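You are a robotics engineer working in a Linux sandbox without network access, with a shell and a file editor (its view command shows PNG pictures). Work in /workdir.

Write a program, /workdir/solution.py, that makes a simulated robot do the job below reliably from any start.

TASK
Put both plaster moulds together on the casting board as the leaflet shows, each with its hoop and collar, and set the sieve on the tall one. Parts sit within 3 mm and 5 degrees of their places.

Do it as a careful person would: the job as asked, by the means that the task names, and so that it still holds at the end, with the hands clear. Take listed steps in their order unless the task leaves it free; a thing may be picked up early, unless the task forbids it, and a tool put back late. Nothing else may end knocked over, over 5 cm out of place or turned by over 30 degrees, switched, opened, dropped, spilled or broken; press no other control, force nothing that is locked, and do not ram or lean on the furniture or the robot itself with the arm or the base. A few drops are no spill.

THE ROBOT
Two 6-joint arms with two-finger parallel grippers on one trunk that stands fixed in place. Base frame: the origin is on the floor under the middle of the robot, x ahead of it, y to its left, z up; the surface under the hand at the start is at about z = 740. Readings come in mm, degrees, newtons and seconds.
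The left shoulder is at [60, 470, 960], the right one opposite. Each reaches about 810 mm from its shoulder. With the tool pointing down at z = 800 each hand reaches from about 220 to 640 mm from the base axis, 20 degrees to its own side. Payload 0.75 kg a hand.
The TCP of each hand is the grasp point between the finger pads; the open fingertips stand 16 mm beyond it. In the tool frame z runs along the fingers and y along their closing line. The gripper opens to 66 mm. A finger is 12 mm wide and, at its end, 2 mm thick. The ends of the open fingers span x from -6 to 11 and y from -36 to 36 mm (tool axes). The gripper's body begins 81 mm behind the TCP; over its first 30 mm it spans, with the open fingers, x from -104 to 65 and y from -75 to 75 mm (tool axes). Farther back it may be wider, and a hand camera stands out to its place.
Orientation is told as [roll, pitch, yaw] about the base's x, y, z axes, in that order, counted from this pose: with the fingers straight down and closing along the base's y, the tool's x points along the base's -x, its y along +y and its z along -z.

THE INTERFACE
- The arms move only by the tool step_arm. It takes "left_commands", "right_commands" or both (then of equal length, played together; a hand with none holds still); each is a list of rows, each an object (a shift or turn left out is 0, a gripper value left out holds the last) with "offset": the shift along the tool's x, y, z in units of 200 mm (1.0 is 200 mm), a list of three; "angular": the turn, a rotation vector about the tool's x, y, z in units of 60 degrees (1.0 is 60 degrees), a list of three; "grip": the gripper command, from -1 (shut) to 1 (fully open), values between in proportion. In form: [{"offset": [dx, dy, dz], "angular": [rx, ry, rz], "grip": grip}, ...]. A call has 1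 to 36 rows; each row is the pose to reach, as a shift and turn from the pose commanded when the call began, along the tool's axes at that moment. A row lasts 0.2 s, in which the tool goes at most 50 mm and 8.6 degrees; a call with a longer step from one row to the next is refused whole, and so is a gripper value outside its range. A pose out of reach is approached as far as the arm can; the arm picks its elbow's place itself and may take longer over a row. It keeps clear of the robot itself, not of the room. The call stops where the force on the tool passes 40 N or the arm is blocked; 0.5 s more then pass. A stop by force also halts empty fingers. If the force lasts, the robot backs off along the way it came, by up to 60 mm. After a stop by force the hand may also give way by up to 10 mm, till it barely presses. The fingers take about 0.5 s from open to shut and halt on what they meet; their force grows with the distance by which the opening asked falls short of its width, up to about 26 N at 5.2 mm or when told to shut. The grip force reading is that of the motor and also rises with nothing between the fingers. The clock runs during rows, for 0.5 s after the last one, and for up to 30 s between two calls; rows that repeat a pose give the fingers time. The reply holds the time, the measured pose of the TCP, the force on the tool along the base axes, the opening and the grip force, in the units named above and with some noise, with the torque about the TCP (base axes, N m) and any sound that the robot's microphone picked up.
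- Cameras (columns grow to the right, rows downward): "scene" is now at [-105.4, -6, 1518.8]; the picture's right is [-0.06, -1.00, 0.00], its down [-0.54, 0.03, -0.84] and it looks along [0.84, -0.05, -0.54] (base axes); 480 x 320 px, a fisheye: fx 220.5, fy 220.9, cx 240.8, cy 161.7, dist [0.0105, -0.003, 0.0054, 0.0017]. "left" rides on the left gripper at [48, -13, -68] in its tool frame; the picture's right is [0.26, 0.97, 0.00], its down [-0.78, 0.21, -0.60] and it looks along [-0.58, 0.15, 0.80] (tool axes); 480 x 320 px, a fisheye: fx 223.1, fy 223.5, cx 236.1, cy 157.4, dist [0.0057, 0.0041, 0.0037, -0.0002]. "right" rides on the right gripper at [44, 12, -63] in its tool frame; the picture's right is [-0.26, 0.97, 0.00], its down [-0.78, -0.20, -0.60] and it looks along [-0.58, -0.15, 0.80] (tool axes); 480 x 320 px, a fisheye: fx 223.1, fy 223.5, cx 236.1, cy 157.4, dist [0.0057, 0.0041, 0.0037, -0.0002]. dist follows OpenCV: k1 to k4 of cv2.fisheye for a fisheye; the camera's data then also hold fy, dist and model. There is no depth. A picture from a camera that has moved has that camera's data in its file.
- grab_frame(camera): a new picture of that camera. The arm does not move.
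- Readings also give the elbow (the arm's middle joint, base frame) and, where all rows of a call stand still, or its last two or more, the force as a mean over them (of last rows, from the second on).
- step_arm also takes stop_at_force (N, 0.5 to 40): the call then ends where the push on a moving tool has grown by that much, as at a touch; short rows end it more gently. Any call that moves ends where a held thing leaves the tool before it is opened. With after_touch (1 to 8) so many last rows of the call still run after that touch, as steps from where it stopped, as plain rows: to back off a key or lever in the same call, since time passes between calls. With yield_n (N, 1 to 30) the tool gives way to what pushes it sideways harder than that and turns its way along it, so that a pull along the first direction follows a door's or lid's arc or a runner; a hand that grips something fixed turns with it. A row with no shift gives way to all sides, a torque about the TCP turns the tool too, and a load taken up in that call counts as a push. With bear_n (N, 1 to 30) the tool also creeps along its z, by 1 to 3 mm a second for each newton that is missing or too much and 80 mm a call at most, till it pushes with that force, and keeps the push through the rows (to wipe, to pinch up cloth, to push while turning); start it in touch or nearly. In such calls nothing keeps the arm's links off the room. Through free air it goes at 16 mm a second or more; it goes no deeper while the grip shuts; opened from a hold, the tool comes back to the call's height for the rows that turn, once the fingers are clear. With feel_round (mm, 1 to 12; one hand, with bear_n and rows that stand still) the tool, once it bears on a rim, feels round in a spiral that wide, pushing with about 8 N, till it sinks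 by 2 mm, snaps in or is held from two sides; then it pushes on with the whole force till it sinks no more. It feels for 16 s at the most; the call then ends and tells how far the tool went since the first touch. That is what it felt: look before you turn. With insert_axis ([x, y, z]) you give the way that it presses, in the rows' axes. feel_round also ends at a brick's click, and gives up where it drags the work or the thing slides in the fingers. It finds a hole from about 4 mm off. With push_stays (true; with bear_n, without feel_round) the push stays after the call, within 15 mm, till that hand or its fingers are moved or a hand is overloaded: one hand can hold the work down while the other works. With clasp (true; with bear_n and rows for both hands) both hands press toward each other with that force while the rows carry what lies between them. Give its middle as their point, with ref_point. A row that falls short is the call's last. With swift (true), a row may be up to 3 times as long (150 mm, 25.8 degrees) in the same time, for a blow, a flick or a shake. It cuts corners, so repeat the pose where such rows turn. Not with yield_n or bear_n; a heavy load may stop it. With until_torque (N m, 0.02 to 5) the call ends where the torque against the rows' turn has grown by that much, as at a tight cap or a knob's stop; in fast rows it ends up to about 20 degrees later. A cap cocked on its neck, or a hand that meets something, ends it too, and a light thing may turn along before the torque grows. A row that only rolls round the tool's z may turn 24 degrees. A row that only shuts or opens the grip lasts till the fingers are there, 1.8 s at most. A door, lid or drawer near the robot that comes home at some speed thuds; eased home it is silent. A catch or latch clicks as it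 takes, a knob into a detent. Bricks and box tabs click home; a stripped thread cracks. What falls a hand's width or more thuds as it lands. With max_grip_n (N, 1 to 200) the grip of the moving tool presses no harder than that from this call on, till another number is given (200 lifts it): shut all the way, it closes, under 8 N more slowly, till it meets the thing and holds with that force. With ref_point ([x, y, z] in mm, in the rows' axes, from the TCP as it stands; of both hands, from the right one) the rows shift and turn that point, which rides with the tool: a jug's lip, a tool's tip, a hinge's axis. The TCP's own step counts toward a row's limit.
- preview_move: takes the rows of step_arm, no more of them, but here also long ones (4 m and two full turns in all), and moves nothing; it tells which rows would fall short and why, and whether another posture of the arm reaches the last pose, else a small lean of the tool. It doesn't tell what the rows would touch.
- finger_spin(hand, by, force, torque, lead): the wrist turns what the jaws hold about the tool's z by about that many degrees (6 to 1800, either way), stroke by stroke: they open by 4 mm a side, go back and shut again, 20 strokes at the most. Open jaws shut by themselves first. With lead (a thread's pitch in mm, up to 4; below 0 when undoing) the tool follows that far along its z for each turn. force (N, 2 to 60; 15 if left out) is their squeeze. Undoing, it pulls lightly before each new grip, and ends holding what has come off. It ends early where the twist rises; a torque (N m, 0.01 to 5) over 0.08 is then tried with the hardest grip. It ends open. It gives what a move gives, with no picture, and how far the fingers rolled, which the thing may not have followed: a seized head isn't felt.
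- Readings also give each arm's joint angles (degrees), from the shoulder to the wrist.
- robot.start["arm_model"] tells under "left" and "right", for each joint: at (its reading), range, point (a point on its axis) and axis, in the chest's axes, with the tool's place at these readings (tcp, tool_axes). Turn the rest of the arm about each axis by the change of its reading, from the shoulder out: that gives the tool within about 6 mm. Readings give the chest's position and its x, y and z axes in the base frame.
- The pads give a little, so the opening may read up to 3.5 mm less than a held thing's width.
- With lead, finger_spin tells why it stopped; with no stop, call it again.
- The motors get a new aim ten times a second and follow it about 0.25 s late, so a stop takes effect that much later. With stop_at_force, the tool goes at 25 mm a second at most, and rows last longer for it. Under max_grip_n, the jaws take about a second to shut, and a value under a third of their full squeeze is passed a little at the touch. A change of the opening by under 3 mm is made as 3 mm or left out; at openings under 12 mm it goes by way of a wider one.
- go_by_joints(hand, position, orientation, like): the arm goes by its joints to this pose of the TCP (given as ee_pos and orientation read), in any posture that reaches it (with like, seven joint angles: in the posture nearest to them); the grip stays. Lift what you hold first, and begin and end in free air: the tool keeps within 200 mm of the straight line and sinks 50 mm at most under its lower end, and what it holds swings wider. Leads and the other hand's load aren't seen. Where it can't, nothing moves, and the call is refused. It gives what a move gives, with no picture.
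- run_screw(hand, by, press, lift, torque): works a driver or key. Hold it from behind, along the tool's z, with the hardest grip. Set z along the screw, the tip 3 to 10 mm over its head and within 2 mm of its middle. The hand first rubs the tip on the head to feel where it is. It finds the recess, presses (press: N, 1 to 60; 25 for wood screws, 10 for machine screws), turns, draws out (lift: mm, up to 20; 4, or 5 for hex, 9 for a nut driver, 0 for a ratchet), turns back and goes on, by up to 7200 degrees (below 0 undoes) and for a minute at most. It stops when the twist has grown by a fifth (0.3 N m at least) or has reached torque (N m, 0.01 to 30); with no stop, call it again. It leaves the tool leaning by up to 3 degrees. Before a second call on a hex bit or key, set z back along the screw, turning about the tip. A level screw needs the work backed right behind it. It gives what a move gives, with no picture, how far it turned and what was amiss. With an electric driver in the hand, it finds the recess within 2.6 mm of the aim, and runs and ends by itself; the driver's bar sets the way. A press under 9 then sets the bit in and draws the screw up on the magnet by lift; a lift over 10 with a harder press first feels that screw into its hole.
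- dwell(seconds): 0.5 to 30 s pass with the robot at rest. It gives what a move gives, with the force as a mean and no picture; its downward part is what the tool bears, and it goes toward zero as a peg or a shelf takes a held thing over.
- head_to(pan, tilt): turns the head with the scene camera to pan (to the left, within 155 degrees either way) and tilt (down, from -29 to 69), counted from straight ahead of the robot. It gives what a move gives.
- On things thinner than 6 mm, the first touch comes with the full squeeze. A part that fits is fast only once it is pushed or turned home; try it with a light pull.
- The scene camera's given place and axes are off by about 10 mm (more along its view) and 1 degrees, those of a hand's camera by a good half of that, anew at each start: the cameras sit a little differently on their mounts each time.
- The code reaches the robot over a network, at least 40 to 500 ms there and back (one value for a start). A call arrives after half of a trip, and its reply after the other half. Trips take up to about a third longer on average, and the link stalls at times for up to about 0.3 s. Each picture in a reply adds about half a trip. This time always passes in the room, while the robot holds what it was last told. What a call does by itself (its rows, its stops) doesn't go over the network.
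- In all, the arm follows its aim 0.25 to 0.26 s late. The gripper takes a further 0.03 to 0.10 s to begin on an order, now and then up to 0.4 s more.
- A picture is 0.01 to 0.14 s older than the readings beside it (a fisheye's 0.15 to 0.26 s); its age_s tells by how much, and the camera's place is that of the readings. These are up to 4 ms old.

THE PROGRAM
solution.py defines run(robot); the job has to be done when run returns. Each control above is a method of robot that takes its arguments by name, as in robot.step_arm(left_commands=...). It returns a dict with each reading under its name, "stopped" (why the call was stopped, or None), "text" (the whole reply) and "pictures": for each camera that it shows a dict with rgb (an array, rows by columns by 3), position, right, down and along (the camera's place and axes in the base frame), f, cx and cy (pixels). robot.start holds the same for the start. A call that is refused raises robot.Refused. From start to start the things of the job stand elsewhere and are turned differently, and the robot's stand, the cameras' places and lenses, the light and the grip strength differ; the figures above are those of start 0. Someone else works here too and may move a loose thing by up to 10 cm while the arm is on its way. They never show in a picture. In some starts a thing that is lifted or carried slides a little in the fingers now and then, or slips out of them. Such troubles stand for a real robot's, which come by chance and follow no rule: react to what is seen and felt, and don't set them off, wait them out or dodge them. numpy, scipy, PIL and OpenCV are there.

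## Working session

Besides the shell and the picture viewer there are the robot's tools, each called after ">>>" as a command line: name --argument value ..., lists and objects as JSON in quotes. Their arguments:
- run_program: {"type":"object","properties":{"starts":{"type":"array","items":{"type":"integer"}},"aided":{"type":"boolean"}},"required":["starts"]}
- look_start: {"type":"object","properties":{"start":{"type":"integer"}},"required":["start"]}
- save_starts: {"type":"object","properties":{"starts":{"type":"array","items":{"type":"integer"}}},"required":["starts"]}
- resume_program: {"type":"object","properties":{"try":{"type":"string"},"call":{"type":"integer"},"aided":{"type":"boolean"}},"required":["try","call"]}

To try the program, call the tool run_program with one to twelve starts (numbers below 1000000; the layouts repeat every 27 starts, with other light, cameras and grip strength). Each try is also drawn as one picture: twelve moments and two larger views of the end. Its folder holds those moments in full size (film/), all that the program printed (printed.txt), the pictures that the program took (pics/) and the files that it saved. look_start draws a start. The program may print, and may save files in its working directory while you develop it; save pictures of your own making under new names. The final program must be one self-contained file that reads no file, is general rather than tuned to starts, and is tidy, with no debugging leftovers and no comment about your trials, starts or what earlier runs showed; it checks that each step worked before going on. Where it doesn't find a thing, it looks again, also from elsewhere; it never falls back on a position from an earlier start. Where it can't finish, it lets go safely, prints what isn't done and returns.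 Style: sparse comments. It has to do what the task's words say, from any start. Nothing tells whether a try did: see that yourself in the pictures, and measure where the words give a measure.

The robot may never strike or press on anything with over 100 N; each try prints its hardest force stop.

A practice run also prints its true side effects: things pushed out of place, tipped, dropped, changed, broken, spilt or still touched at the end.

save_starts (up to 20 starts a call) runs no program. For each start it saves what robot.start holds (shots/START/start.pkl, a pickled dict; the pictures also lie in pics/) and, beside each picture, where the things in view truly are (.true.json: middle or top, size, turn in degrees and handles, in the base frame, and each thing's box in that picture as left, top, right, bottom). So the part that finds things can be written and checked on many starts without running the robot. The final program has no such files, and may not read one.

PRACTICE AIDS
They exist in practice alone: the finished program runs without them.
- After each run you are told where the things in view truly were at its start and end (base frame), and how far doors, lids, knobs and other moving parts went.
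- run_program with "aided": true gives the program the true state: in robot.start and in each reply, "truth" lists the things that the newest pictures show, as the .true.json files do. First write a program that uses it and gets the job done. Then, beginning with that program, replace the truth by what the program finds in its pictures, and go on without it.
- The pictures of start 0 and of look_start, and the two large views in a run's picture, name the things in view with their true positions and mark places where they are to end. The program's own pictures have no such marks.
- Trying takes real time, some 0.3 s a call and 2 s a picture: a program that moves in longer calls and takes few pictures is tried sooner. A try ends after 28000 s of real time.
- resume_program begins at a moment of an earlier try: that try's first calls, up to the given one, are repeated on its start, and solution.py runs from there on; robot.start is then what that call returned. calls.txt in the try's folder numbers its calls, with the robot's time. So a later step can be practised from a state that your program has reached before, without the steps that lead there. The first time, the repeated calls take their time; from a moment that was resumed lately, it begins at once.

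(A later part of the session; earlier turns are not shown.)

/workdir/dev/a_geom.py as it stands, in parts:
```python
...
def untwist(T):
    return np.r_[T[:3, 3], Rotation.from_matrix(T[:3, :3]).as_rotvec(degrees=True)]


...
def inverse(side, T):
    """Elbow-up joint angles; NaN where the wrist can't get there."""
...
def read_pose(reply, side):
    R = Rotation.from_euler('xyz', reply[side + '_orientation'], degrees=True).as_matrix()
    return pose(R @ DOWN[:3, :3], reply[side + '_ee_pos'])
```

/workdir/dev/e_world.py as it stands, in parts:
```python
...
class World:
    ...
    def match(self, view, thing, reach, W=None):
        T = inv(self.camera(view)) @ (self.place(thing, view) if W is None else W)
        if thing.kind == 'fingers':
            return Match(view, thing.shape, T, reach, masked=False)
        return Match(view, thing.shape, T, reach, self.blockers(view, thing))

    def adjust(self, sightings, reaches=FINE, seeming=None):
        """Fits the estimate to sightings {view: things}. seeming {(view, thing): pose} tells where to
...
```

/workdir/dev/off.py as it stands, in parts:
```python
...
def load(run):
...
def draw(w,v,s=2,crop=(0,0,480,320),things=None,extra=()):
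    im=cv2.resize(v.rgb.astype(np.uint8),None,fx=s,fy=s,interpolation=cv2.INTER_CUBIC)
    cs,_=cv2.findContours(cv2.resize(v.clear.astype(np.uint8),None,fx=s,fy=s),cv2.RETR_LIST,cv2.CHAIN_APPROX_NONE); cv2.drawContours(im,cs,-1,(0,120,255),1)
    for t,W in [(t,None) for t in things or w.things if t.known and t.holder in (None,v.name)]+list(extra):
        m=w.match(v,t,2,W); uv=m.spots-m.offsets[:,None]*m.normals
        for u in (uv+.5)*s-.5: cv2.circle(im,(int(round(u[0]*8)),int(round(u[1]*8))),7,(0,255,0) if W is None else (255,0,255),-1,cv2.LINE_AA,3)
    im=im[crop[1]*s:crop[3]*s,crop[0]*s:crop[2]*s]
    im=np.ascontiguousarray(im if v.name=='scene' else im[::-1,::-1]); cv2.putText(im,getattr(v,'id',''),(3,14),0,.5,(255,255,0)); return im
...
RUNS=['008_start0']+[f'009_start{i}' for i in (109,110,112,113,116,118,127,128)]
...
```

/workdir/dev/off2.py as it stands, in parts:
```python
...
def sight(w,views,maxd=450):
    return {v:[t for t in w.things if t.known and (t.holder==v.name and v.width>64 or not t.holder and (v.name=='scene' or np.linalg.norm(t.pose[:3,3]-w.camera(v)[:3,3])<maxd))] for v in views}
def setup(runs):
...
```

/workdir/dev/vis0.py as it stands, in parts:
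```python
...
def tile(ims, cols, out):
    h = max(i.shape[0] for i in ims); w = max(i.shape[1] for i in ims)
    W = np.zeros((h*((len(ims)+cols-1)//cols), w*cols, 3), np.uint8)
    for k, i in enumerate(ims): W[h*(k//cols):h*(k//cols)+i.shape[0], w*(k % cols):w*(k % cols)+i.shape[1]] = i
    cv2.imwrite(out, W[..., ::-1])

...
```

```bash
cd /workdir/dev; cat off.py off2.py; cat par2.json; echo; cat par3.json
```

```text
import pickle,sys,glob
from e_world import *
from vis0 import tile
np.set_printoptions(suppress=True,linewidth=220,precision=2)
def load(run):
    D=pickle.load(open(f'/workdir/runs/{run}/log.pkl','rb')); s=D['start']
    M={h:inv(read_pose(s,h))@camera_pose(s['pictures'][h]) for h in SIDES}; views=[]
    for i,l in enumerate(D['log']):
        h=l['cam']
        if run.startswith('005') and 30<=i<50: continue
        v=View(h,l['reply']['pictures'][h],M.get(h),l['last'][h+'_grip_width'] if h in SIDES else None); v.tag=l['tag']; v.id=f'{run}.{i}'; views.append(v)
    TT={tuple(t['centre']):t for t in s['truth'] if t['name'] in KIND}
    return views,[(KIND[t['name']],true_pose(t)) for t in TT.values()]
def draw(w,v,s=2,crop=(0,0,480,320),things=None,extra=()):
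    im=cv2.resize(v.rgb.astype(np.uint8),None,fx=s,fy=s,interpolation=cv2.INTER_CUBIC)
    cs,_=cv2.findContours(cv2.resize(v.clear.astype(np.uint8),None,fx=s,fy=s),cv2.RETR_LIST,cv2.CHAIN_APPROX_NONE); cv2.drawContours(im,cs,-1,(0,120,255),1)
    for t,W in [(t,None) for t in things or w.things if t.known and t.holder in (None,v.name)]+list(extra):
        m=w.match(v,t,2,W); uv=m.spots-m.offsets[:,None]*m.normals
        for u in (uv+.5)*s-.5: cv2.circle(im,(int(round(u[0]*8)),int(round(u[1]*8))),7,(0,255,0) if W is None else (255,0,255),-1,cv2.LINE_AA,3)
    im=im[crop[1]*s:crop[3]*s,crop[0]*s:crop[2]*s]
    im=np.ascontiguousarray(im if v.name=='scene' else im[::-1,::-1]); cv2.putText(im,getattr(v,'id',''),(3,14),0,.5,(255,255,0)); return im
def calibrate(w,views):
    board=w.things[0]; scene=views[0]
    W=w.search([scene],board,[planar(500,0,TABLE,a) for a in range(-12,13,4)],lattice((130,4),(160,4),(0,1)))
    W,q=w.refine([scene],board,W,(10,10,10,1,1,5),(3,2,2)); log=[q]
    board.put(planar(W[0,3],W[1,3],TABLE,yaw_of(W)),(25,25,.01,.01,.01,3)); seem={(scene,board):W}; S={scene:[board]}
    for f,h in zip(w.things[1:3],SIDES):
        f.put(np.eye(4),(.2,.1,.2,.02,.02,.02),h); V=[v for v in views if v.name==h][:3]; v=V[0]
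        T=w.hand(v); W=w.search([v],f,[T],lattice((16,1.5),(16,1.5),(42,3))@w.camera(v)[:3,:3].T)
        W,q=w.refine([v],f,W,(5,5,5,1,1,1)); log.append(q)
        w.adjust({v:[f]},FINE,{(v,f):W}); w.commit()
        for v in V:
            w.mask(v); B=board.pose
            W=w.search([v],board,[B@turn('z',a) for a in range(-12,13,3)],lattice((66,3),(66,3),(0,1)))
            W,q=w.refine([v],board,W,(20,20,20,4,4,4),(8,7,6,5,4,3,3,2)); log.append(q); seem[v,board]=W; S[v]=[board]
    w.adjust(S,(2,3,2,2),seem)
    for v in views: w.mask(v)
    print('q',np.array(log),'board',untwist(board.pose)[[0,1,5]],np.array([(lambda m:m.agreed/m.seen)(w.match(v,board,2)) for v in S]))
    return S
RUNS=['008_start0']+[f'009_start{i}' for i in (109,110,112,113,116,118,127,128)]
if __name__=='__main__':
    ims=[]
    for run in RUNS:
        views,truth=load(run); w=World(['board','fingers','fingers']+[k for k,_ in truth]); t=time.time(); calibrate(w,views)
        for h in SIDES: print('  ',w.state[w.slots[h]])
        ims+=[draw(w,views[i],1) for i in (1,9)]
    print(time.time()-t); tile(ims[:16],4,'../tmp/a.png')
from off import *
import c_par, e_world
def sight(w,views,maxd=450):
    return {v:[t for t in w.things if t.known and (t.holder==v.name and v.width>64 or not t.holder and (v.name=='scene' or np.linalg.norm(t.pose[:3,3]-w.camera(v)[:3,3])<maxd))] for v in views}
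def setup(runs):
    views,truth=load(runs[0]); views=views[:17]; w=World(['board','fingers','fingers']+[k for k,_ in truth]); calibrate(w,views)
    w.cov[:45,:45]=np.diag(np.square(np.r_[ARM_SPREAD,ARM_SPREAD,HEAD_SPREAD])); w.mean[:45]=0; w.cov[:45,45:]=0; w.cov[45:,:45]=0
    for t,(k,T) in zip(w.things[3:],truth): t.put(T,(.4,.4,.02,.02,.02,.01 if k in('vcollar','ecollar','sieve') else .4))
    seem={}
    for v in views:
        for t in sight(w,[v])[v]:
            if t.holder: continue
            W=w.search([v],t,[t.pose],lattice((21,1.5),(21,1.5),(0,1)) if v.name!='scene' else lattice((36,3),(36,3),(0,1))); W,q=w.refine([v],t,W,(4,4,4,1,1,1),(3,2,2))
            if q>.5: seem[v,t]=W
    S={v:[t for t in w.things if (v,t) in seem] for v in views}
    w.adjust(S,(2,3,2),seem); w.adjust(sight(w,views),(4,3,2))
    for r in runs[1:]:
        views+=[v for v in load(r)[0] if v.name!='scene']
    for v in views: w.mask(v)
    w.adjust(sight(w,views),(3,2))
    for v in views: v.oriented=None
    return w,views
def shape_step(scenes,free,reach):
    names=[(k,n) for k in free for n in free[k]]; Sd={}; NS=len(names)
    for k,n in names:
        for e in (.02,-.02,.004,-.004):
            s=BUILD[k]({**PAR[k],n:PAR[k][n]+e}); o=SHAPES[k]
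            if (len(s.sharp),len(s.rounded),len(s.walls))==(len(o.sharp),len(o.rounded),len(o.walls)): Sd[k,n]=(s,e); break
    HS=np.eye(NS)/.7**2; gS=np.zeros(NS); back=[]; stats={}
    for w,views in scenes:
        n=len(w.state); N=n+NS; H=np.zeros((N,N)); g=np.zeros(N); P=np.linalg.inv(w.cov); H[:n,:n]=P; g[:n]=P@(w.state-w.mean); pl=[]
        for v,ts in sight(w,views).items():
            A=np.zeros((N+6,N+6)); b=np.zeros(N+6); C=w.camera(v); sl=w.camera_slopes(v)
            for t in ts:
                m=w.match(v,t,reach)
                if m.seen<8: continue
                W=w.place(t,v); r,rows=m.misfit(C,W); cam=-rows@sl
                if t.holder: cam[:,:6]=cam[:,12:]=0
                pv=w.hand(v) if t.holder else t.anchor; eye=(inv(W)@C)[:3,3]
                sh=[i for i,a in enumerate(names) if a[0]==t.kind and a in Sd and v.name!='scene']
                Js=[((Sd[names[i]][0].edges(eye)[0][m.index]-m.points)@W[:3,:3].T*rows[:,:3]).sum(1)/Sd[names[i]][1] for i in sh]
                J=np.c_[cam,rows@adjoint(pv@shift(*w.state[t.slot[:3]])),np.array(Js).reshape(-1,len(r)).T,cam[:,:6]]
                ix=np.r_[w.slots[v.name],t.slot,n+np.array(sh,int),N+np.arange(6)]
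                A[np.ix_(ix,ix)]+=J.T@(J*m.weights[:,None]); b[ix]+=J.T@(m.weights*r)
                if v.name!='scene': stats.setdefault(t.kind,[]).append(m.agreed/m.seen)
            K=np.linalg.inv(A[N:,N:]+np.eye(6)/PLAY**2); pull=b[N:]+v.play/PLAY**2
            H+=A[:N,:N]-A[:N,N:]@K@A[N:,:N]; g+=b[:N]-A[:N,N:]@K@pull; pl.append((v,K@pull,K@A[N:,:N]))
        K=np.linalg.inv(H[:n,:n]); HS+=H[n:,n:]-H[n:,:n]@K@H[:n,n:]; gS+=g[n:]-H[n:,:n]@K@g[:n]; back.append((w,K@g[:n],K@H[:n,n:],pl))
    Cov=np.linalg.inv(HS); x=-Cov@gS
    for (k,n),d in zip(names,x): PAR[k][n]+=float(d)
    for k in free: SHAPES[k]=BUILD[k](PAR[k])
    for w,a,B,pl in back:
        st=-a-B@x; w.state+=st
        for v,o,c in pl: v.play=v.play-o-c@np.r_[st,x]
        for t in w.things: t.shape=SHAPES[t.kind]
    print(reach,{k:round(float(np.median(s)),2) for k,s in stats.items()})
    return {a:s for a,s in zip(names,np.sqrt(np.diag(Cov)))}
def report(scenes,SD):
    for k in PAR: print(k,' '.join(f'{n}={PAR[k][n]:.2f}'+(f'({SD[k,n]:.2f})' if SD[k,n]>.15 else '') for n in PAR[k] if (k,n) in SD))
    for w,views in scenes:
        print(views[0].id,untwist(w.things[0].pose)[[0,1,5]])
        for h in SIDES: print('  ',w.state[w.slots[h]],np.std([v.play for v in views if v.name==h],0).mean().round(3))
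if __name__=='__main__':
    scenes=[setup(['008_start0','005_start0','007_start0'])]+[setup([r]) for r in RUNS[1:]]
    free={k:[n for n in PAR[k] if not (k=='vcollar' and n=='H') and n!='f'] for k in PAR}
    for r in (6,5,4,3,3,2,2,2,2): SD=shape_step(scenes,free,r)
    report(scenes,SD); json.dump(PAR,open('par3.json','w')); pickle.dump(scenes,open('../tmp/scenes.pkl','wb'))
{"board": {"a": 79.6288993861579, "b": 154.73822103530458, "H": 15.005300779438508, "w": 4.3055788370587464, "h": 4.08243121435279, "yv": 70.84248854497564, "ye": -80.63804005426796, "v": 64.45115727730108, "lv": 41.39136351301007, "ex": 48.6834137518283, "ey": 57.44406057096909, "lx": 30.15158627312537, "ly": 36.3279197535561}, "vfoot": {"a": 58.8802791453121, "b": 58.86270541571163, "H": 31.595951691948777, "zs": 23.1597561083618, "zf": 15.242763648911968, "rb": 21.879741198066593, "cb": 2.949642453106049, "hb": 3.039870601826322, "rr": 50.07910277378267, "cr": 2.4566731113613924, "hr": 3.032365535736616, "rw": 2.001997352259676, "z0": 0.4926791815300432}, "efoot": {"a": 51.82807341564775, "b": 42.842682995099196, "H": 31.996792335312396, "zs": 23.561990577076582, "zf": 15.707293540877204, "rb": 13.924814141255847, "cb": 2.9036649109684602, "hb": 3.022131677363233, "rr": 37.04357993305449, "cr": 2.3798699532203003, "hr": 2.9542845564364137, "rw": 1.3680875567483681, "z0": 0.693740994065497}, "quarter": {"rb": 22.43650770682764, "R": 48.774447552055946, "z0": 6.827769119057757, "zs": 57.75646464092424, "r": 44.3101212326969, "zc": 93.57116906380844, "rt": 41.311588887520976, "H": 99.83325552817972, "rc": 25.482657306848473, "cc": 2.156965754177295, "hc": 2.9856460823411366, "zb": 92.83641170166895, "rn": 17.630332161680617, "rm": 14.70103378166758, "zn": 84.71434155516582, "r0": 21.3150866489422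, "r1": 28.26727891890649, "r2": 32.58196126561281, "r3": 34.62577289744819, "r4": 33.06093383200416, "r5": 29.774682361877627, "zk": 16.150958584982774}, "half": {"rb": 14.518061142719434, "R": 35.91348000156488, "z0": 6.601508083862229, "zs": 29.668984954455023, "r": 32.482056705960616, "zc": 52.79543303081968, "rt": 29.47650241740795, "H": 59.70691553126594, "rc": 21.63916732730537, "cc": 2.186331053322527, "hc": 2.9819844342896253, "zb": 52.8114176958268, "rn": 21.42252750504133, "r0": 19.08167999914365, "r1": 18.41835527539624, "r2": 14.178853721992919, "r3": 11.308578370382634, "zk": 18.156373571869896}, "rhoop": {"ri": 45.044297138361124, "ro": 48.12476572393499, "H": 15.516508727761964, "w": 5.570168393958941, "L": 68.83945431653348, "z0": 0.2582539934869067, "z1": 14.695764800734823}, "bhoop": {"ri": 33.00128525300002, "ro": 36.158195591308235, "H": 15.712744762964947, "w": 5.581820018591541, "L": 56.55592568548756, "z0": 0.19842835411625095, "z1": 15.004767705236597}, "vcollar": {"ri": 15.967318510085837, "rs": 25.612280403446768, "zs": 6.290220667530772, "R": 40.378543981097614, "H": 27.77027655254636, "hR": -0.07324200767525103, "cR": -0.02892821364192561, "rc": 25.44643060757844, "cc": 0.08123487698150243, "hc": 4.8504438075153695, "zb": 22.87214467921078, "rj": 17.78884296189687}, "ecollar": {"ri": 17.26552874393796, "rs": 20.894769275262632, "zs": 6.023365672747626, "R": 28.387942876664383, "H": 23.737191035093954, "hR": 2.1657931041457785, "cR": 1.7099795060345715, "rc": 20.566566855426196, "cc": 1.7324885675998556, "hc": 3.1788504609675456, "zb": 16.772252127879035, "rj": 19.03660291428794}, "sieve": {"rs": 22.66643728856804, "zs": 6.180277004656414, "R": 29.008663427625763, "H": 33.79310737073119, "ri": 25.83153336605876, "zb": 8.4695684503875, "rm": 20.63908264546377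, "zm": 7.0}}
{"board": {"a": 79.75526692007077, "b": 154.755779348388, "H": 15.496252583077464, "f": 0.0, "w": 4.326360619488184, "z0": 16.384482505772603, "z1": 25.6306730106273, "g": 3.2909360811352824, "yv": 70.1363676599993, "ye": -79.93213900672063, "v": 63.912752578818775, "lv": 41.29675507429272, "ex": 47.88935165017434, "ey": 56.93947805139527, "lx": 30.117798249092022, "ly": 36.48732809485438}, "vfoot": {"a": 59.069456282274636, "b": 59.11227552020973, "H": 29.18324537363364, "zs": 24.02723397930373, "zf": 15.79244444060086, "rb": 21.777015752870074, "cb": 0.07353138805011485, "hb": 0.12097008298458285, "rr": 50.64477912639112, "cr": 1.762173178192719, "hr": 3.714413350392201, "rw": 1.7104202311649583, "z0": 1.315717379114547}, "efoot": {"a": 52.14317524025078, "b": 43.12842806963033, "H": 28.972800305464233, "zs": 23.808088070332996, "zf": 15.654940690503425, "rb": 13.682675906168306, "cb": -0.23837294121132263, "hb": 0.33192688608677007, "rr": 37.407292169662014, "cr": 1.9227871016352514, "hr": 3.4922082765750706, "rw": 1.805337830396386, "z0": 1.0389589103791441}, "quarter": {"rb": 22.188223146033405, "R": 48.96617017142811, "z0": 4.414221004698239, "zs": 59.04064077521477, "r": 44.38365942196557, "zc": 94.7415506680249, "rt": 41.55390680233665, "H": 101.028036356186, "rc": 25.591969218886128, "cc": 2.062937943822277, "hc": 3.114257691410872, "zb": 94.07229490953202, "rn": 17.600922061112524, "rm": 13.849136422396251, "zn": 86.7866867823291, "r0": 22.2009012194232, "r1": 28.926774386222522, "r2": 32.94046817937798, "r3": 34.54836116664262, "r4": 32.84214566893552, "r5": 29.091812459050534, "zk": 17.282670592617116, "rm2": 17.48860066984292}, "half": {"rb": 14.398553781360093, "R": 36.13642102379937, "z0": 7.212278346997459, "zs": 30.429146128602497, "r": 32.50183594241299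, "zc": 53.81273617760254, "rt": 29.721754317627926, "H": 60.490701293249025, "rc": 21.616429510263078, "cc": 2.0345294456550764, "hc": 3.0164993678508347, "zb": 53.69750294326313, "rn": 21.532057199558444, "r0": 18.986704421234997, "r1": 18.033365563437723, "r2": 14.89790578186875, "r3": 9.730299459542428, "zk": 24.23013990095547, "rk": 9.523507014318913}, "rhoop": {"ri": 45.04413719796688, "ro": 48.31894561082088, "H": 15.896407619802575, "w": 5.671078961473649, "L": 68.90378693255069, "z0": 0.8213004242254078, "z1": 15.02256727548962, "f": 0.0}, "bhoop": {"ri": 33.00739197619826, "ro": 36.40461936458297, "H": 15.721771255050761, "w": 5.65678239377193, "L": 56.720188703664476, "z0": 0.48650120765556987, "z1": 14.982367961119678, "f": 0.0}, "vcollar": {"ri": 16.307045653557495, "rs": 26.693020859642417, "zs": 7.758327822783554, "R": 40.553339109754496, "H": 30, "hR": 0.7340457072873707, "cR": -0.024034207767125733, "rc": 25.46293039379947, "cc": -0.06149502186939808, "hc": 5.5095759869747996, "zb": 24.40225404017392, "rj": 17.633149513497898}, "ecollar": {"ri": 17.393875246313062, "rs": 20.669367608056486, "zs": 6.442028108429608, "R": 28.661665891797014, "H": 22.46290693507514, "hR": 0.31466245847361224, "cR": -0.08812199586573603, "rc": 20.355169023239604, "cc": 0.818699879581344, "hc": 1.1362471648884918, "zb": 20.884268325588124, "rj": 19.620874199116606}, "sieve": {"rs": 22.11238700854471, "zs": 6.783432015711412, "R": 29.2038889333289, "H": 34.385063602665895, "ri": 25.675203227326804, "zb": 9.23311751117872, "rm": 20.38921296000922, "zm": 7.000000000000101}, "fingers": {"x0": -1.2258879745373141, "y0": 32.607355193027246, "x1": 8.869164334767643, "y1": 32.75715737910959, "z": 14.617744899768695, "x2": -16.61612320077132, "y2": 36.689480548472375, "x3": 15.938604396692009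, "y3": 47.5849824327716}}
```

```bash
cd /workdir/dev; cat > mkpar.py <<'E'
import json
P=dict(
board=dict(a=79.7,b=154.7,H=15,f=0.0,w=4.25,z0=16.3,z1=24,g=2,yv=70,ye=-80,v=63.9,lv=41.2,ex=47.9,ey=56.9,lx=30,ly=36.3),
vfoot=dict(a=59.1,b=59.1,H=31.8,zs=23.2,zf=15.2,rb=21.85,cb=2.85,hb=3.2,rr=50.3,cr=2.2,hr=3.2,rw=2.1,z0=.45),
efoot=dict(a=52.1,b=43.1,H=31.8,zs=23.3,zf=15.4,rb=13.85,cb=2.8,hb=3.3,rr=37.15,cr=2.2,hr=3.1,rw=1.4,z0=.5),
quarter=dict(rb=22.3,R=49,z0=6.4,zs=58,r=44.4,zc=93.6,rt=41.55,H=100,rc=25.6,cc=2.1,hc=3.1,zb=93,rn=17.6,rm=14,zn=85.7,rm2=16.9,r0=21.5,r1=28.3,r2=32.6,r3=34.6,r4=33.1,r5=29.85,zk=16.1),
half=dict(rb=14.5,R=36.1,z0=6.7,zs=29.7,r=32.5,zc=53,rt=29.7,H=59.8,rc=21.6,cc=2.1,hc=3,zb=53,rn=21.5,r0=19.1,r1=18.2,r2=15.3,r3=10.7,rk=9.8,zk=22.6),
rhoop=dict(ri=45,ro=48.3,H=15.7,w=5.6,L=68.8,z0=.3,z1=14.8,f=0),
bhoop=dict(ri=33,ro=36.4,H=15.7,w=5.7,L=56.8,z0=.3,z1=14.8,f=0),
vcollar=dict(ri=15.9,rs=25,zs=6.4,R=40.55,H=30,hR=2.2,cR=.9,rc=25.35,cc=0.,hc=4,zb=23.1,rj=17.64),
ecollar=dict(ri=17.15,rs=21.2,zs=5.9,R=28.6,H=23.7,hR=2,cR=1,rc=20.5,cc=1.5,hc=3,zb=16.7,rj=18.9),
sieve=dict(rs=23,zs=6.1,R=29.2,H=33.8,ri=25.7,zb=8.6,rm=20.4,zm=7),
fingers=dict(x0=-1.4,y0=32.65,x1=8.7,y1=32.8,z=14.7,x2=-16.8,y2=36.7,x3=15.8,y3=47.7))
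json.dump(P,open('par3.json','w'))
E
python3 mkpar.py; cp par3.json par3_good.json; cat ex5.py; cat ba_off.py; cat arm0.py
```

```text
def head(hd, az, tilt):
    return Rz(az) @ Ry(-tilt) @ Rz(hd-az) @ R0
SURVEY=[(440,90,975,0,0),(440,190,960,-90,12),(500,70,960,-160,22),(310,100,1000,10,-5),(540,170,965,15,15),(330,400,985,10,-10),(530,420,970,0,0),(480,560,975,-80,0)]
def run(robot):
    log=[]; A={h:Arm(robot,h,log) for h in ('left','right')}
    park={h:np.array([sg*20,-15,115,0,80,0.]) for h,sg in (('left',1),('right',-1))}
    for h in A: A[h].play([park[h]])
    robot.head_to(pan=0,tilt=50); last=robot.dwell(seconds=.5)
    log.append(dict(tag='scene',cam='scene',reply=robot.grab_frame(camera='scene'),last=last))
    for h,sg in (('left',1),('right',-1)):
        a=A[h]
        for x,y,z,hd,tilt in SURVEY:
            az=np.degrees(np.arctan2(sg*(y-470),x-60)); T=pose(head(sg*hd,az,tilt),[x,sg*y,z])
            assert reachable(h,T),(x,y,ikT(h,T))
            a.play([ikT(h,T)]); a.snap('survey')
        a.play([park[h]])
    if abs(robot.start['left_ee_pos'][0]-385.7)<.5:
        L,R=A['left'],A['right']
        L.play([ikT('left',pose(head(0,-52,0),[390,40,935]))])
        R.play([ikT('right',pose(head(56,56,34),[290,-110,915]))])
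        for w in (66,20):
            for hd in ((-128,-98,-68,-38,-8,22,52,112,-188) if w==66 else (-128,-38,52)):
                L.play([ikT('left',pose(head(hd,-52,0),[390,40,935]))],grip=w); R.last=robot.dwell(seconds=.5); R.snap('grip')
            L.last=R.last; L.snap('grip')
        for w in (45,20,0):
            R.play([R.q,R.q],grip=w); R.last=robot.dwell(seconds=.5); R.snap('own')
    pickle.dump(dict(start=robot.start,log=log),open('log.pkl','wb'))
from parts_par import *
import pickle, sys
np.set_printoptions(suppress=True,linewidth=220,precision=2)
from vis0 import View as V0, finger_mask, edge_maps, tile
NAMES='off0 off1 off2 off3 off4 off5 mx my mz mrx mry mrz bx by bz brx bry L1 L2 sag1 sag2 sag3 sag4 pl0 pl1 pl2 pl3 pl4 pl5 g0 g1 g2 g3 g4 g5'.split()
SIG=np.array([1.5,1.5,2,4,4,4, 6,6,6,.7,.7,.7, 2,2,2,.2,.2,1,1, .1,.1,1,1, .4,.2,.2,.4,.4,.4, .5,.5,.5,.5,.5,.5])
def grav(h,q):
    F=joint_frames(h,q); T=F[-1]@shift(0,0,HAND); ax=[F[i][:3,2 if i in (0,3,5) else 1] for i in range(6)]
    M=[(apply(F[1],[0,0,150.]),1.,2),(apply(F[2],[0,0,170.]),1.,3),(apply(F[4],[0,0,20.]),.4,5),(apply(T,[10,0,-110.]),.8,6)]
    return np.array([sum(np.cross(p-F[i][:3,3],[0,0,-9.81e-3*m])@ax[i] for p,m,n in M if i<n) for i in range(6)])
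def camera(v,c,d):
    q=v.q+c[:6]+d+np.r_[0,c[19:23],0]*(v.tau-[0,9,4.5,0,0,0])+c[23:29]*v.dir+c[29:35]*(v.q-[0,40,80,0,60,0])/100
    T=shift(*SHOULDER[v.cam])@twist([*c[12:17],0])
    for axis,a,l in zip('zyyzyz',q,(0,0,UPPER+c[17],FORE+c[18],0,0)): T=T@shift(0,0,l)@turn(axis,a)
    return T@shift(0,0,HAND)@twist(c[6:12])@v.M
def find_edges(view, uv, n, reach):
    s = np.arange(-reach-1, reach+1.01, .5); t = np.c_[-n[:, 1], n[:, 0]]; prof = 0
    for k in (-1, 0, 1):
        q = (uv[:, None] + s[None, :, None]*n[:, None] + k*t[:, None]).astype(np.float32)
        prof = prof + cv2.remap(view.img, q[..., 0], q[..., 1], cv2.INTER_CUBIC, borderMode=cv2.BORDER_REPLICATE)/3
    dp=prof[:, 2:] - prof[:, :-2]; g = np.linalg.norm(dp, axis=-1); s = s[1:-1]
    peak = (g[:, 1:-1] >= g[:, :-2]) & (g[:, 1:-1] > g[:, 2:])
    score = np.sqrt(g[:, 1:-1])*peak*np.exp(-.5*(s[1:-1]/(.6*reach))**2)
    i = score.argmax(1)+1; r = np.arange(len(uv)); a, b, c = g[r, i-1], g[r, i], g[r, i+1]
    off = s[i] + .5*np.clip(.5*(a-c)/np.minimum(a-2*b+c, -1e-6), -1, 1)
    return off, b*(score.max(1) > 0), np.tanh(dp[r,i].sum(1)/60)
def shown(v,C,things,j):
    k,W=things[j]; S=SHAPES[k]; T=inv(C)@W; eye=inv(T)[:3,3]
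    P,D,ok=S.edges(eye); idx=np.flatnonzero(ok)
    X=apply(T,P[idx]); uv=(v.project(X)-v.c)*(1+v.lens[0]/100)+v.c+v.lens[1:3]
    m=(uv>4).all(1)&(uv<[475,315]).all(1)&(np.linalg.norm(uv-v.c,axis=1)<232)
    q=np.clip(np.round(uv).astype(int),0,[479,319]); m&=~v.mask[q[:,1],q[:,0]]
    idx,X,uv=idx[m],X[m],uv[m]
    for k2,W2 in things:
        if len(idx)<5: break
        A=inv(W2)@W; mid=apply(inv(C)@W2,SHAPES[k2].middle)
        if (np.linalg.norm(np.cross(unit(X),mid),axis=1)>SHAPES[k2].radius).all(): continue
        m=~SHAPES[k2].hides(apply(A,P[idx]),apply(A,eye)); idx,X,uv=idx[m],X[m],uv[m]
    t=v.project(X+.2*D[idx]@T[:3,:3].T)-v.project(X)
    return idx,X,uv,unit(np.c_[t[:,1],-t[:,0]]),np.linalg.norm(t,axis=1)*5*S.pitch,eye,T
def recentre(v,things,cal,radius=40,maxd=420):
    C=camera(v,cal,v.d); M=edge_maps(v,v.mask,1.5); R=[shown(v,C,things,j) for j in range(len(things)) if np.linalg.norm(things[j][1][:3,3]-C[:3,3])<maxd]
    X=np.vstack([r[1] for r in R]); n=np.vstack([r[3] for r in R]); st=1+len(X)//500; X,n=X[::st],n[::st]
    b=np.round(np.arctan2(n[:,1],n[:,0])*12/np.pi).astype(int)%12; best=(-1,)
    for ro in (-6,-3,0,3,6):
      for dz in (-12,0,12):
        A=shift(0,0,dz)@turn('z',ro); q=np.clip(np.round(v.project(apply(A,X))).astype(int),radius-80,[559-radius,399-radius])+80
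        S=np.zeros((2*radius+1,)*2,np.float32)
        for (x,y),o in zip(q,b): S+=M[o,y-radius:y+radius+1,x-radius:x+radius+1]
        j,i=np.unravel_index(S.argmax(),S.shape)
        if S.max()>best[0]:
            mid=apply(A,np.median(unit(X),0)*200); e=v.rays(v.project(mid)+[i-radius,j-radius]); best=(S.max(),pose(Rotation.from_rotvec(np.cross(unit(mid),e)).as_matrix())@A)
    Cn=C@inv(best[1]); J=np.stack([untwist(inv(C)@camera(v,cal,v.d+.01*e))/.01 for e in np.eye(6)],1); W=np.array([1,1,1,4,4,4.])
    J=J*W[:,None]; v.d=v.d+np.linalg.solve(J.T@J+.3*np.eye(6),J.T@(W*untwist(inv(C)@Cn)))
def load(runs):
    views=[]; things=None
    for run in runs:
        D=pickle.load(open(f'../runs/{run}/log.pkl','rb'))
        if things is None:
            TT={tuple(t['centre']):t for t in D['start']['truth'] if t['name'] in KIND}
            things=[[KIND[t['name']],true_pose(t)] for t in TT.values()]
        prev={}
        for i,l in enumerate(D['log']):
            h=l['cam']
            if h=='scene' or (run.startswith('005') and 30<=i<50): continue
            v=V0(l['reply']['pictures'][h]); v.cam=h; v.name=f'{run[:3]}.{i}'; v.mask=finger_mask(v); v.d=np.zeros(6); v.lens=np.zeros(4); v.tag=l['tag']
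            v.M=inv(read_pose(l['last'],h))@v.T; views.append(v)
    for h in SIDES:
        M=twist(np.mean([untwist(v.M) for v in views if v.cam==h],0)); p=None
        for v in views:
            if v.cam==h:
                v.M=M; v.q=inverse(h,v.T@inv(M)); v.tau=grav(h,v.q); v.dir=np.zeros(6) if p is None else np.clip((v.q-p)/1.,-1,1); p=v.q
    return views,things
def step(scenes,reach,free={},sig=SIG,sd=.15,maxd=420,verbose=False,tsig=(.4,.4,.02,.02,.02,.4),dmg=1):
    """scenes: dicts with views, things, T0, cal, lens"""
    names=[(k,n) for k in free for n in free[k]]; NS=len(names); NC=len(SIG)
    Sd={}
    for k,n in names:
        for e in (.02,-.02,.005):
            s=BUILD[k]({**PAR[k],n:PAR[k][n]+e})
            if len(s.points)==len(SHAPES[k].points) and len(s.rims)==len(SHAPES[k].rims): Sd[k,n]=(s,e); break
    o=NS
    for sc in scenes:
        sc['o']={h:o+i*(NC+4) for i,h in enumerate(SIDES)}; o+=2*(NC+4); sc['ot']=o; o+=6*len(sc['things'])
    H=np.zeros((o,o)); g=np.zeros(o); back=[]; stats={}
    for sc in scenes:
        things=sc['things']
        for v in sc['views']:
            c=sc['cal'][v.cam]; v.lens=sc['lens'][v.cam]; C=camera(v,c,v.d); Ci=inv(C); A=adjoint(C)
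            def dcam(c2,d2):
                D=Ci@camera(v,c2,d2); return A@np.r_[D[:3,3],np.degrees([D[2,1],D[0,2],D[1,0]])]/1e-3
            Jc=np.stack([dcam(c+1e-3*e,v.d) for e in np.eye(NC)],1)
            Hv=np.zeros((o+6,o+6)); gv=np.zeros(o+6); v.res=[]
            for j,(k,W) in enumerate(things):
                if np.linalg.norm(W[:3,3]-C[:3,3])>maxd: continue
                idx,X,uv,n,sp,eye,T=shown(v,C,things,j)
                if len(idx)<12: continue
                off,gr,pol=find_edges(v,uv,n,reach); r=-off-v.lens[3]*-pol
                w=np.clip((gr-6)/40,0,1)/(1+(r/(reach*.3))**2)**1.5*np.minimum(sp/3,1)*2/max(1,reach/2)**2
                u0=v.project(X); G=np.stack([((v.project(X+.01*e)-u0)*n).sum(1)/.01 for e in np.eye(3)],1)
                Gw=G@C[:3,:3].T; Xw=apply(C,X); row=np.c_[Gw,np.cross(Xw,Gw)]
                P0=SHAPES[k].edges(eye)[0][idx]; sh=[i for i,(a,b) in enumerate(names) if a==k and (a,b) in Sd]
                Js=[((Sd[names[i]][0].edges(eye)[0][idx]-P0)@T[:3,:3].T*G).sum(1)/Sd[names[i]][1] for i in sh]
                J=np.c_[np.array(Js).reshape(-1,len(idx)).T,-row@Jc,((uv-v.c)*n).sum(1)/100,n,pol,row@adjoint(W),-row@Jc[:,:6]]
                ix=np.r_[sh,sc['o'][v.cam]+np.arange(NC+4),sc['ot']+6*j+np.arange(6),o+np.arange(6)].astype(int)
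                Hv[np.ix_(ix,ix)]+=J.T@(J*w[:,None]); gv[ix]+=J.T@(w*r)
                if (gr>25).any(): stats.setdefault(k,[]).append(np.median(abs(r[gr>25]))); v.res.append(np.median(abs(r[gr>25])))
            s2=sd**2*(1+dmg*np.sum((v.d/sd)**2)/12)
            Hv[o:,o:]+=np.eye(6)/s2; gv[o:]+=v.d/s2
            K=np.linalg.inv(Hv[o:,o:]); B=Hv[:o,o:]
            H+=Hv[:o,:o]-B@K@B.T; g+=gv[:o]-B@K@gv[o:]; back.append((v,K,B.copy(),gv[o:].copy()))
        for h in SIDES:
            ix=sc['o'][h]+np.arange(NC+4); s=np.r_[sig,1,2,2,.3]; H[ix,ix]+=1/s**2; g[ix]+=np.r_[sc['cal'][h],sc['lens'][h]]/s**2
        for j,(k,W) in enumerate(things):
            ix=sc['ot']+6*j+np.arange(6); s=np.array(tsig if k!='board' else (20,20,.02,.02,.02,5),float)
            if k in('vcollar','ecollar','sieve'): s[5]=.01
            H[ix,ix]+=1/s**2; g[ix]+=untwist(inv(sc['T0'][j])@W)/s**2
    H[range(NS),range(NS)]+=1/.7**2
    Cov=np.linalg.inv(H); x=-Cov@g; SD=np.sqrt(np.diag(Cov))
    for (k,n),d in zip(names,x): PAR[k][n]+=float(d)
    for k in free: SHAPES[k]=BUILD[k](PAR[k])
    for v,K,B,gd in back: v.d=v.d-K@(gd+B.T@x)
    for sc in scenes:
        for h in SIDES:
            a=sc['o'][h]; sc['cal'][h]+=x[a:a+NC]; sc['lens'][h]+=x[a+NC:a+NC+4]
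            if verbose:
                print(h,' '.join(f'{n}={c:.2f}({s:.2f})' for n,c,s in zip(NAMES+['f','cx','cy','bias'],np.r_[sc['cal'][h],sc['lens'][h]],SD[a:]) if s>2e-3))
                print('   d mad',1.48*np.median(abs(np.array([v.d for v in sc['views'] if v.cam==h])),0))
        for j,t in enumerate(sc['things']): t[1]=t[1]@twist(x[sc['ot']+6*j:][:6])
    if verbose:
        for k in free: print(k,' '.join(f'{n}={PAR[k][n]:.2f}'+(f'({SD[i]:.2f})' if SD[i]>.12 else '') for i,(a,n) in enumerate(names) if a==k))
    print('reach',reach,{k:round(float(np.median(s)),2) for k,s in stats.items()})
def draw(v,sc,crop=(0,0,480,320),s=2):
    im=cv2.resize(v.rgb,None,fx=s,fy=s,interpolation=cv2.INTER_CUBIC); C=camera(v,sc['cal'][v.cam],v.d); v.lens=sc['lens'][v.cam]
    for j in range(len(sc['things'])):
        for u in (shown(v,C,sc['things'],j)[2]+.5)*s-.5: cv2.circle(im,(int(round(u[0]*8)),int(round(u[1]*8))),7,(0,255,0),-1,cv2.LINE_AA,3)
    im=np.ascontiguousarray(im[crop[1]*s:crop[3]*s,crop[0]*s:crop[2]*s][::-1,::-1]); cv2.putText(im,v.name,(3,14),0,.5,(255,255,0)); return im
def scene(runs,bpose):
    views,things=load(runs); things.append(['board',bpose])
    return dict(views=views,things=things,T0=[t[1].copy() for t in things],cal={h:np.zeros(len(SIG)) for h in SIDES},lens={h:np.zeros(4) for h in SIDES})
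def init(sc):
    for rep in range(2):
        for v in sc['views']: v.d=np.zeros(6); recentre(v,sc['things'],sc['cal'][v.cam],40 if rep==0 else 15)
        s=SIG.copy(); s[12:]=1e-3
        for r in (6,5,4,3): step([sc],r,sig=s,sd=.7,dmg=3)
if __name__=='__main__':
    sc=scene(['005_start0','007_start0'],planar(477,51,740,0)); t=time.time(); init(sc); print(time.time()-t)
    for v in sc['views']: v.__dict__.pop('_maps1.5',None)
    pickle.dump(sc,open('../tmp/sc0.pkl','wb'))
    step([sc],3,verbose=True)
    tile([draw(v,sc,(0,0,480,240),2) for v in sc['views'][::20]],2,'../tmp/a.png')
LIM = np.array([[-170, 170], [-88, 80], [5, 160], [-150, 150], [10, 122], [-170, 170]])
def reachable(h, T):
    q = ikT(h, T)
    return (q > LIM[:, 0]).all() and (q < LIM[:, 1]).all() and np.linalg.norm(fk(h, q)[:3, 3] - T[:3, 3]) < .01
class Arm:
    def __init__(s, robot, h, log):
        s.r, s.h, s.last, s.log = robot, h, robot.start, log
        s.sync(s.read() + [0, -3, 0, 0, 0, 0])
    def pose(s): return pose(ori2R(s.last[s.h+'_orientation']), s.last[s.h+'_ee_pos'])
    def read(s): return ikT(s.h, s.pose())
    def sync(s, q):
        T = fk(s.h, q); s.last = s.r.go_by_joints(hand=s.h, position=T[:3, 3].tolist(), orientation=R2ori(T[:3, :3]).tolist()); s.q = np.array(q, float)
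    def play(s, qs, grip=None, step=40, **kw):
        path = []; a = s.q
        for b in qs:
            n = 1
            while True:
                Ts = [fk(s.h, a+(b-a)*i/n) for i in range(n+1)]
                d = np.array([untwist(inv(A) @ B) for A, B in zip(Ts, Ts[1:])])
                k = max(np.linalg.norm(d[:, :3], axis=1).max()/step, np.linalg.norm(d[:, 3:], axis=1).max()/8, abs(b-a).max()/n/10)
                if k <= 1: break
                n = int(np.ceil(n*k))
            path += [a+(b-a)*(i+1)/n for i in range(n)]; a = b
        while path:
            T0 = inv(fk(s.h, s.q)); rows = []
            for q in path[:36]:
                d = untwist(T0 @ fk(s.h, q))
                if np.linalg.norm(d[3:]) > 165: break
                rows.append(dict(offset=list(d[:3]/200), angular=list(d[3:]/60)))
                if grip is not None: rows[-1]['grip'] = grip/33-1
            s.last = s.r.step_arm(**{s.h+'_commands': rows}, **kw)
            s.q = path[len(rows)-1]; path = path[len(rows):]
            if s.last['stopped'] or 'out of reach' in s.last['text']: raise RuntimeError(s.last['text'])
    def line(s, T, **kw):
        A = fk(s.h, s.q); d = untwist(inv(A) @ T); n = int(np.linalg.norm(d[:3])/25)+1
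        s.play([ikT(s.h, A @ twist(d*(i+1)/n)) for i in range(n)]+[ikT(s.h, T)], **kw)
    def goto(s, T, z=930):
        A = fk(s.h, s.q)
        up = lambda T: pose(p=(0, 0, max(0, z-T[2, 3]))) @ T
        if A[2, 3] < z: s.line(up(A))
        s.play([ikT(s.h, up(T))]); s.line(T)
    def snap(s, tag):
        r = s.r.grab_frame(camera=s.h)
        s.log.append(dict(tag=tag, cam=s.h, reply=r, last=s.last, q=s.q))
```

```bash
cd /workdir/dev; cat > t10.py <<'E'
from off2 import *
for r in sys.argv[1:]:
    w,views=setup([r])
    for rr in (3,2,2): w.adjust(sight(w,views),(rr,))
    print(r,untwist(w.things[0].pose)[[0,1,2,5]])
    for h in SIDES:
        print('  ',w.state[w.slots[h]])
        for v in views:
            if v.name==h: print('     ',v.id,v.joints.round(0),v.play,np.array([(lambda m:m.agreed/m.seen)(m) for m in [w.match(v,t,2) for t in sight(w,[v])[v]] if m.seen>20]))
    tile([draw(w,views[i],2) for i in (1,4,9,12)],2,'../tmp/a.png')
E
python3 t10.py 009_start112 009_start127
```

```text
q [0.78 0.91 0.8  0.81 0.9  0.92 0.8  0.8  0.91] board [530.46 -50.78   0.64] [0.81 0.83 0.84 0.92 0.81 0.8  0.93]
009_start112 [525.26 -49.72 740.     0.08]
   [ 0.5  -0.14 -0.58 -1.58  0.74  2.27 -5.2   4.04 -4.29  0.29  0.27  0.16 -0.38  1.13 -3.88]
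      009_start112.1 [-45.  52.  35.  -0.  95. -45.] [ 0.03 -0.08  0.03  0.    0.07  0.08] [0.83 0.97 0.56 0.61 0.74 0.53 0.77]
      009_start112.2 [-37.  30.  77.   0.  64.  53.] [ 0.05  0.08 -0.09 -0.1  -0.14 -0.06] [0.83 0.93 0.73 0.71 0.79]
      009_start112.3 [-42.  46.  50.   0.  63. 117.] [ 0.   -0.    0.   -0.03 -0.01 -0.07] [0.91 0.93 0.64 0.68 0.69]
      009_start112.4 [-56.  35.  61.  -0.  91. -66.] [-0.03 -0.06 -0.1   0.09 -0.06  0.16] [0.86 0.96 0.78 0.7  0.74]
      009_start112.5 [-32.  45.  49.   0.  72. -47.] [-0.09  0.02  0.09  0.02  0.1   0.03] [0.9  0.95 0.77 0.74 0.76]
      009_start112.6 [-15.   6. 101.  -0.  84. -25.] [ 0.04 -0.01 -0.09  0.03 -0.09 -0.03] [0.93 0.62 0.46 0.72]
      009_start112.7 [-6. 35. 64.  0. 82. -6.] [-0.05 -0.06  0.14 -0.04  0.18 -0.04] [0.95 0.63 0.49 0.87]
      009_start112.8 [12. 28. 75.  0. 78. 92.] [ 0.05  0.1   0.01  0.01 -0.04 -0.07] [0.94 0.62 0.84]
   [ 1.35  0.25 -0.62 -4.73 -0.81  2.99  1.41  1.84  3.41 -0.24 -0.16  0.75 -6.5   4.79 -2.89]
      009_start112.9 [45. 52. 34.  0. 95. 45.] [-0.18  0.01  0.02 -0.11 -0.04 -0.09] [0.81 0.97 0.8  0.7  0.76 0.72]
      009_start112.10 [ 37.  30.  77.  -0.  64. -53.] [-0.02  0.07  0.01  0.12  0.07  0.27] [0.81 0.95 0.64 0.85 0.82]
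      009_start112.11 [  43.   47.   49.   -0.   63. -117.] [-0.09  0.02  0.12  0.01  0.06 -0.07] [0.93 0.9  0.77 0.79 0.74]
      009_start112.12 [56. 35. 61. -0. 91. 66.] [ 0.07  0.24  0.   -0.07 -0.18 -0.2 ] [0.82 0.96 0.76 0.83 0.86 0.76 0.71]
      009_start112.13 [32. 45. 50.  0. 72. 47.] [ 0.14 -0.1   0.04  0.04  0.16  0.03] [0.96 0.97 0.74 0.85 0.74]
      009_start112.14 [ 15.   6. 102.  -0.  83.  25.] [ 0.01 -0.06 -0.21 -0.03 -0.2   0.02] [0.96 0.79 0.87 0.79 0.77 0.75 0.72]
      009_start112.15 [ 6. 36. 63.  0. 82.  6.] [ 0.09 -0.15  0.16 -0.02  0.25 -0.05] [0.97 0.79 0.77 0.71]
      009_start112.16 [-12.  29.  75.  -0.  79. -92.] [-0.01 -0.01 -0.13  0.04 -0.11  0.11] [0.9  0.78 0.63 0.7 ]
q [0.81 0.89 0.95 0.87 0.91 0.9  0.95 0.85 0.96] board [475.24 -50.69  -0.33] [0.84 0.95 0.87 0.92 0.86 0.85 0.96]
009_start127 [475.33 -50.   740.     0.06]
   [-1.04  0.27 -0.87  3.55 -0.46 -4.09 -5.4   3.64 -8.45  0.45  0.12  0.32 -5.91 -3.65 -7.77]
      009_start127.1 [-45.  52.  35.  -0.  94. -45.] [0.06 0.04 0.09 0.13 0.02 0.22] [0.96 0.57 0.72 0.85 0.75]
      009_start127.2 [-37.  30.  77.  -0.  64.  53.] [ 0.21  0.12 -0.12 -0.12 -0.15 -0.34] [0.86 0.52 0.78 0.59 0.74]
      009_start127.3 [-42.  46.  50.  -0.  63. 118.] [ 0.23  0.04 -0.06 -0.1  -0.05 -0.31] [0.92 0.54 0.73 0.68 0.73 0.77]
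      009_start127.4 [-56.  35.  61.  -0.  91. -65.] [-0.16  0.12  0.07  0.31 -0.09  0.49] [0.82 0.53 0.76 0.51 0.82 0.74 0.7 ]
      009_start127.5 [-32.  45.  50.  -0.  72. -47.] [-0.34 -0.1   0.21 -0.12  0.33  0.01] [0.52 0.53 0.7  0.84 0.68]
      009_start127.6 [-15.   6. 101.   0.  84. -25.] [-0.04  0.02 -0.39 -0.02 -0.45 -0.07] [0.48 0.49 0.6  0.61 0.71]
      009_start127.7 [-6. 35. 64.  0. 82. -6.] [-0.1  -0.19  0.38 -0.13  0.54  0.1 ] [0.49 0.61 0.72]
      009_start127.8 [12. 29. 75.  0. 79. 92.] [ 0.14 -0.05 -0.18  0.04 -0.15 -0.1 ] [0.5  0.78]
   [-0.75 -0.6  -0.01  2.64  1.63 -0.38 -2.22  3.92 -0.13  0.45 -0.09  0.06  4.51 -0.53 -7.97]
      009_start127.9 [45. 51. 35.  0. 94. 45.] [-0.4  -0.17  0.02 -0.28  0.11 -0.17] [0.93 0.27 0.61 0.69 0.75 0.67 0.63]
      009_start127.10 [ 36.  30.  77.  -0.  63. -53.] [-0.29  0.11 -0.01  0.27 -0.01  0.5 ] [0.86 0.28 0.53 0.65 0.7 ]
      009_start127.11 [  42.   47.   49.    0.   63. -118.] [-0.53 -0.08  0.08  0.23  0.13  0.5 ] [0.95 0.33 0.57 0.64 0.65]
      009_start127.12 [56. 35. 61. -0. 91. 66.] [ 0.39  0.16 -0.23 -0.29 -0.44 -0.69] [0.81 0.32 0.64 0.5  0.65 0.58 0.61 0.62]
      009_start127.13 [32. 45. 49. -0. 72. 47.] [ 0.63 -0.06  0.17  0.26  0.3  -0.02] [0.94 0.31 0.78 0.82]
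      009_start127.14 [ 15.   6. 101.   0.  83.  25.] [ 0.21  0.02 -0.27 -0.05 -0.33 -0.15] [0.27 0.67 0.63 0.8  0.64]
      009_start127.15 [ 6. 35. 64.  0. 82.  7.] [ 0.16 -0.08  0.33  0.04  0.45 -0.05] [0.3  0.78 0.65 0.67]
      009_start127.16 [-12.  29.  75.  -0.  79. -92.] [-0.18  0.1  -0.1  -0.19 -0.2   0.09] [0.28 0.64 0.84]
```

```bash
cd /workdir/dev; cat > t11.py <<'E'
from off import *
for r in RUNS:
    D=pickle.load(open(f'/workdir/runs/{r}/log.pkl','rb')); s=D['start']
    l=D['log'][1]['last']
    print(r,s['chest position'],np.array(s['chest axes']).ravel(),[ (h,np.array(s['arm_model'][h]['joints'][1]['point']) if 'joints' in s['arm_model'][h] else None) for h in SIDES])
    print('   ',np.array(l['left_joint angles']),inverse('left',read_pose(l,'left')),[(h,s['pictures'][h]['f'],s['pictures'][h]['cx']) for h in SIDES], [t['foot_top_z'] for t in s['truth']][:2])
print(s['arm_model']['left']); print(s.keys())
E
python3 t11.py
```

```text
008_start0 [0.1, 0.2, 960.1] [1. 0. 0. 0. 1. 0. 0. 0. 1.] [('left', None), ('right', None)]
    [44.8 40.4  0.  46.3  0.1 94.5 44.8] [-44.82  51.68  34.97  -0.07  94.55 -44.91] [('left', 223.1, 236.1), ('right', 223.1, 236.1)] [[740.0, 772.0], [740.0, 840.0]]
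009_start109 [0.0, -0.0, 959.9] [1. 0. 0. 0. 1. 0. 0. 0. 1.] [('left', None), ('right', None)]
    [44.8 40.2  0.  46.5  0.  94.5 44.8] [-44.74  51.43  35.42   0.07  94.35 -44.83] [('left', 223.1, 236.1), ('right', 223.1, 236.1)] [[740.0, 772.0], [740.0, 840.0]]
009_start110 [-0.0, 0.0, 959.8] [1. 0. 0. 0. 1. 0. 0. 0. 1.] [('left', None), ('right', None)]
    [44.8 40.8  0.  45.7  0.1 94.5 44.5] [-44.77  52.02  34.42  -0.06  94.47 -44.57] [('left', 223.1, 236.1), ('right', 223.1, 236.1)] [[740.0, 772.0], [740.0, 840.0]]
009_start112 [-0.1, -0.0, 959.9] [ 1.  0.  0. -0.  1.  0.  0.  0.  1.] [('left', None), ('right', None)]
    [45.1 40.5  0.  45.9  0.  94.7 45. ] [-45.08  51.77  34.66  -0.    94.69 -45.07] [('left', 223.1, 236.1), ('right', 223.1, 236.1)] [[740.0, 772.0], [740.0, 840.0]]
009_start113 [0.2, -0.2, 959.8] [1. 0. 0. 0. 1. 0. 0. 0. 1.] [('left', None), ('right', None)]
    [44.6 40.4  0.  46.4  0.2 94.3 44.7] [-44.65  51.59  35.29  -0.14  94.12 -44.75] [('left', 223.1, 236.1), ('right', 223.1, 236.1)] [[740.0, 772.0], [740.0, 840.0]]
009_start116 [0.0, -0.0, 960.1] [1. 0. 0. 0. 1. 0. 0. 0. 1.] [('left', None), ('right', None)]
    [44.6 40.3  0.  46.3  0.3 94.5 44.7] [-44.66  51.5   35.06  -0.21  94.5  -44.67] [('left', 223.1, 236.1), ('right', 223.1, 236.1)] [[740.0, 772.0], [740.0, 840.0]]
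009_start118 [0.1, -0.0, 960.1] [1. 0. 0. 0. 1. 0. 0. 0. 1.] [('left', None), ('right', None)]
    [44.9 40.5  0.  45.7  0.1 94.9 44.6] [-44.91  51.66  34.59   0.01  94.87 -44.61] [('left', 223.1, 236.1), ('right', 223.1, 236.1)] [[740.0, 772.0], [740.0, 840.0]]
009_start127 [0.1, -0.1, 959.7] [1. 0. 0. 0. 1. 0. 0. 0. 1.] [('left', None), ('right', None)]
    [44.8 40.2  0.  46.8  0.  94.1 44.5] [-44.79  51.46  35.61   0.01  94.06 -44.58] [('left', 223.1, 236.1), ('right', 223.1, 236.1)] [[740.0, 772.0], [740.0, 840.0]]
009_start128 [-0.1, -0.1, 960.0] [1. 0. 0. 0. 1. 0. 0. 0. 1.] [('left', None), ('right', None)]
    [45.1 40.8  0.  45.8  0.1 94.5 45.3] [-45.09  52.04  34.48  -0.01  94.47 -45.38] [('left', 223.1, 236.1), ('right', 223.1, 236.1)] [[740.0, 772.0], [740.0, 840.0]]
{'at': [59.62, 8.43, 0.0, 74.69, -0.02, 97.46, 59.52], 'range': [[-175.0, 175.0], [-104.0, 70.0], [0.0, 0.0], [2.0, 178.0], [-175.0, 175.0], [-105.0, 126.0], [-175.0, 175.0]], 'point': [[60.0, 470.0, -48.0], [60.0, 470.0, 0.0], [60.0, 470.0, 0.0], [112.0, 381.2, 288.0], [212.4, 209.9, 312.0], [262.6, 124.3, 323.9], [262.1, 125.2, 219.2]], 'axis': [[0.0, 0.0, -1.0], [0.8627, 0.5057, 0.0], [0.0, 0.0, 0.0], [0.8627, 0.5057, 0.0], [-0.5021, 0.8565, -0.1197], [0.8627, 0.5057, 0.0003], [0.0049, -0.009, 0.9999]], 'slides': [False, False, False, False, False, False, False], 'tcp': [261.7, 126.1, 124.2], 'tool_axes': [[-1.0, 0.0009, 0.0041], [0.001, 1.0, 0.009], [-0.0041, 0.009, -1.0]]}
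dict_keys(['stopped', 'text', 'time', 'left_ee_pos', 'left_orientation', 'left_wrist_force', 'left_moment', 'left_grip_width', 'left_finger_force', 'left_joint angles', 'left_elbow', 'right_ee_pos', 'right_orientation', 'right_wrist_force', 'right_moment', 'right_grip_width', 'right_finger_force', 'right_joint angles', 'right_elbow', 'chest position', 'chest axes', 'head pan, tilt', 'truth', 'pictures', 'arm_model'])
```

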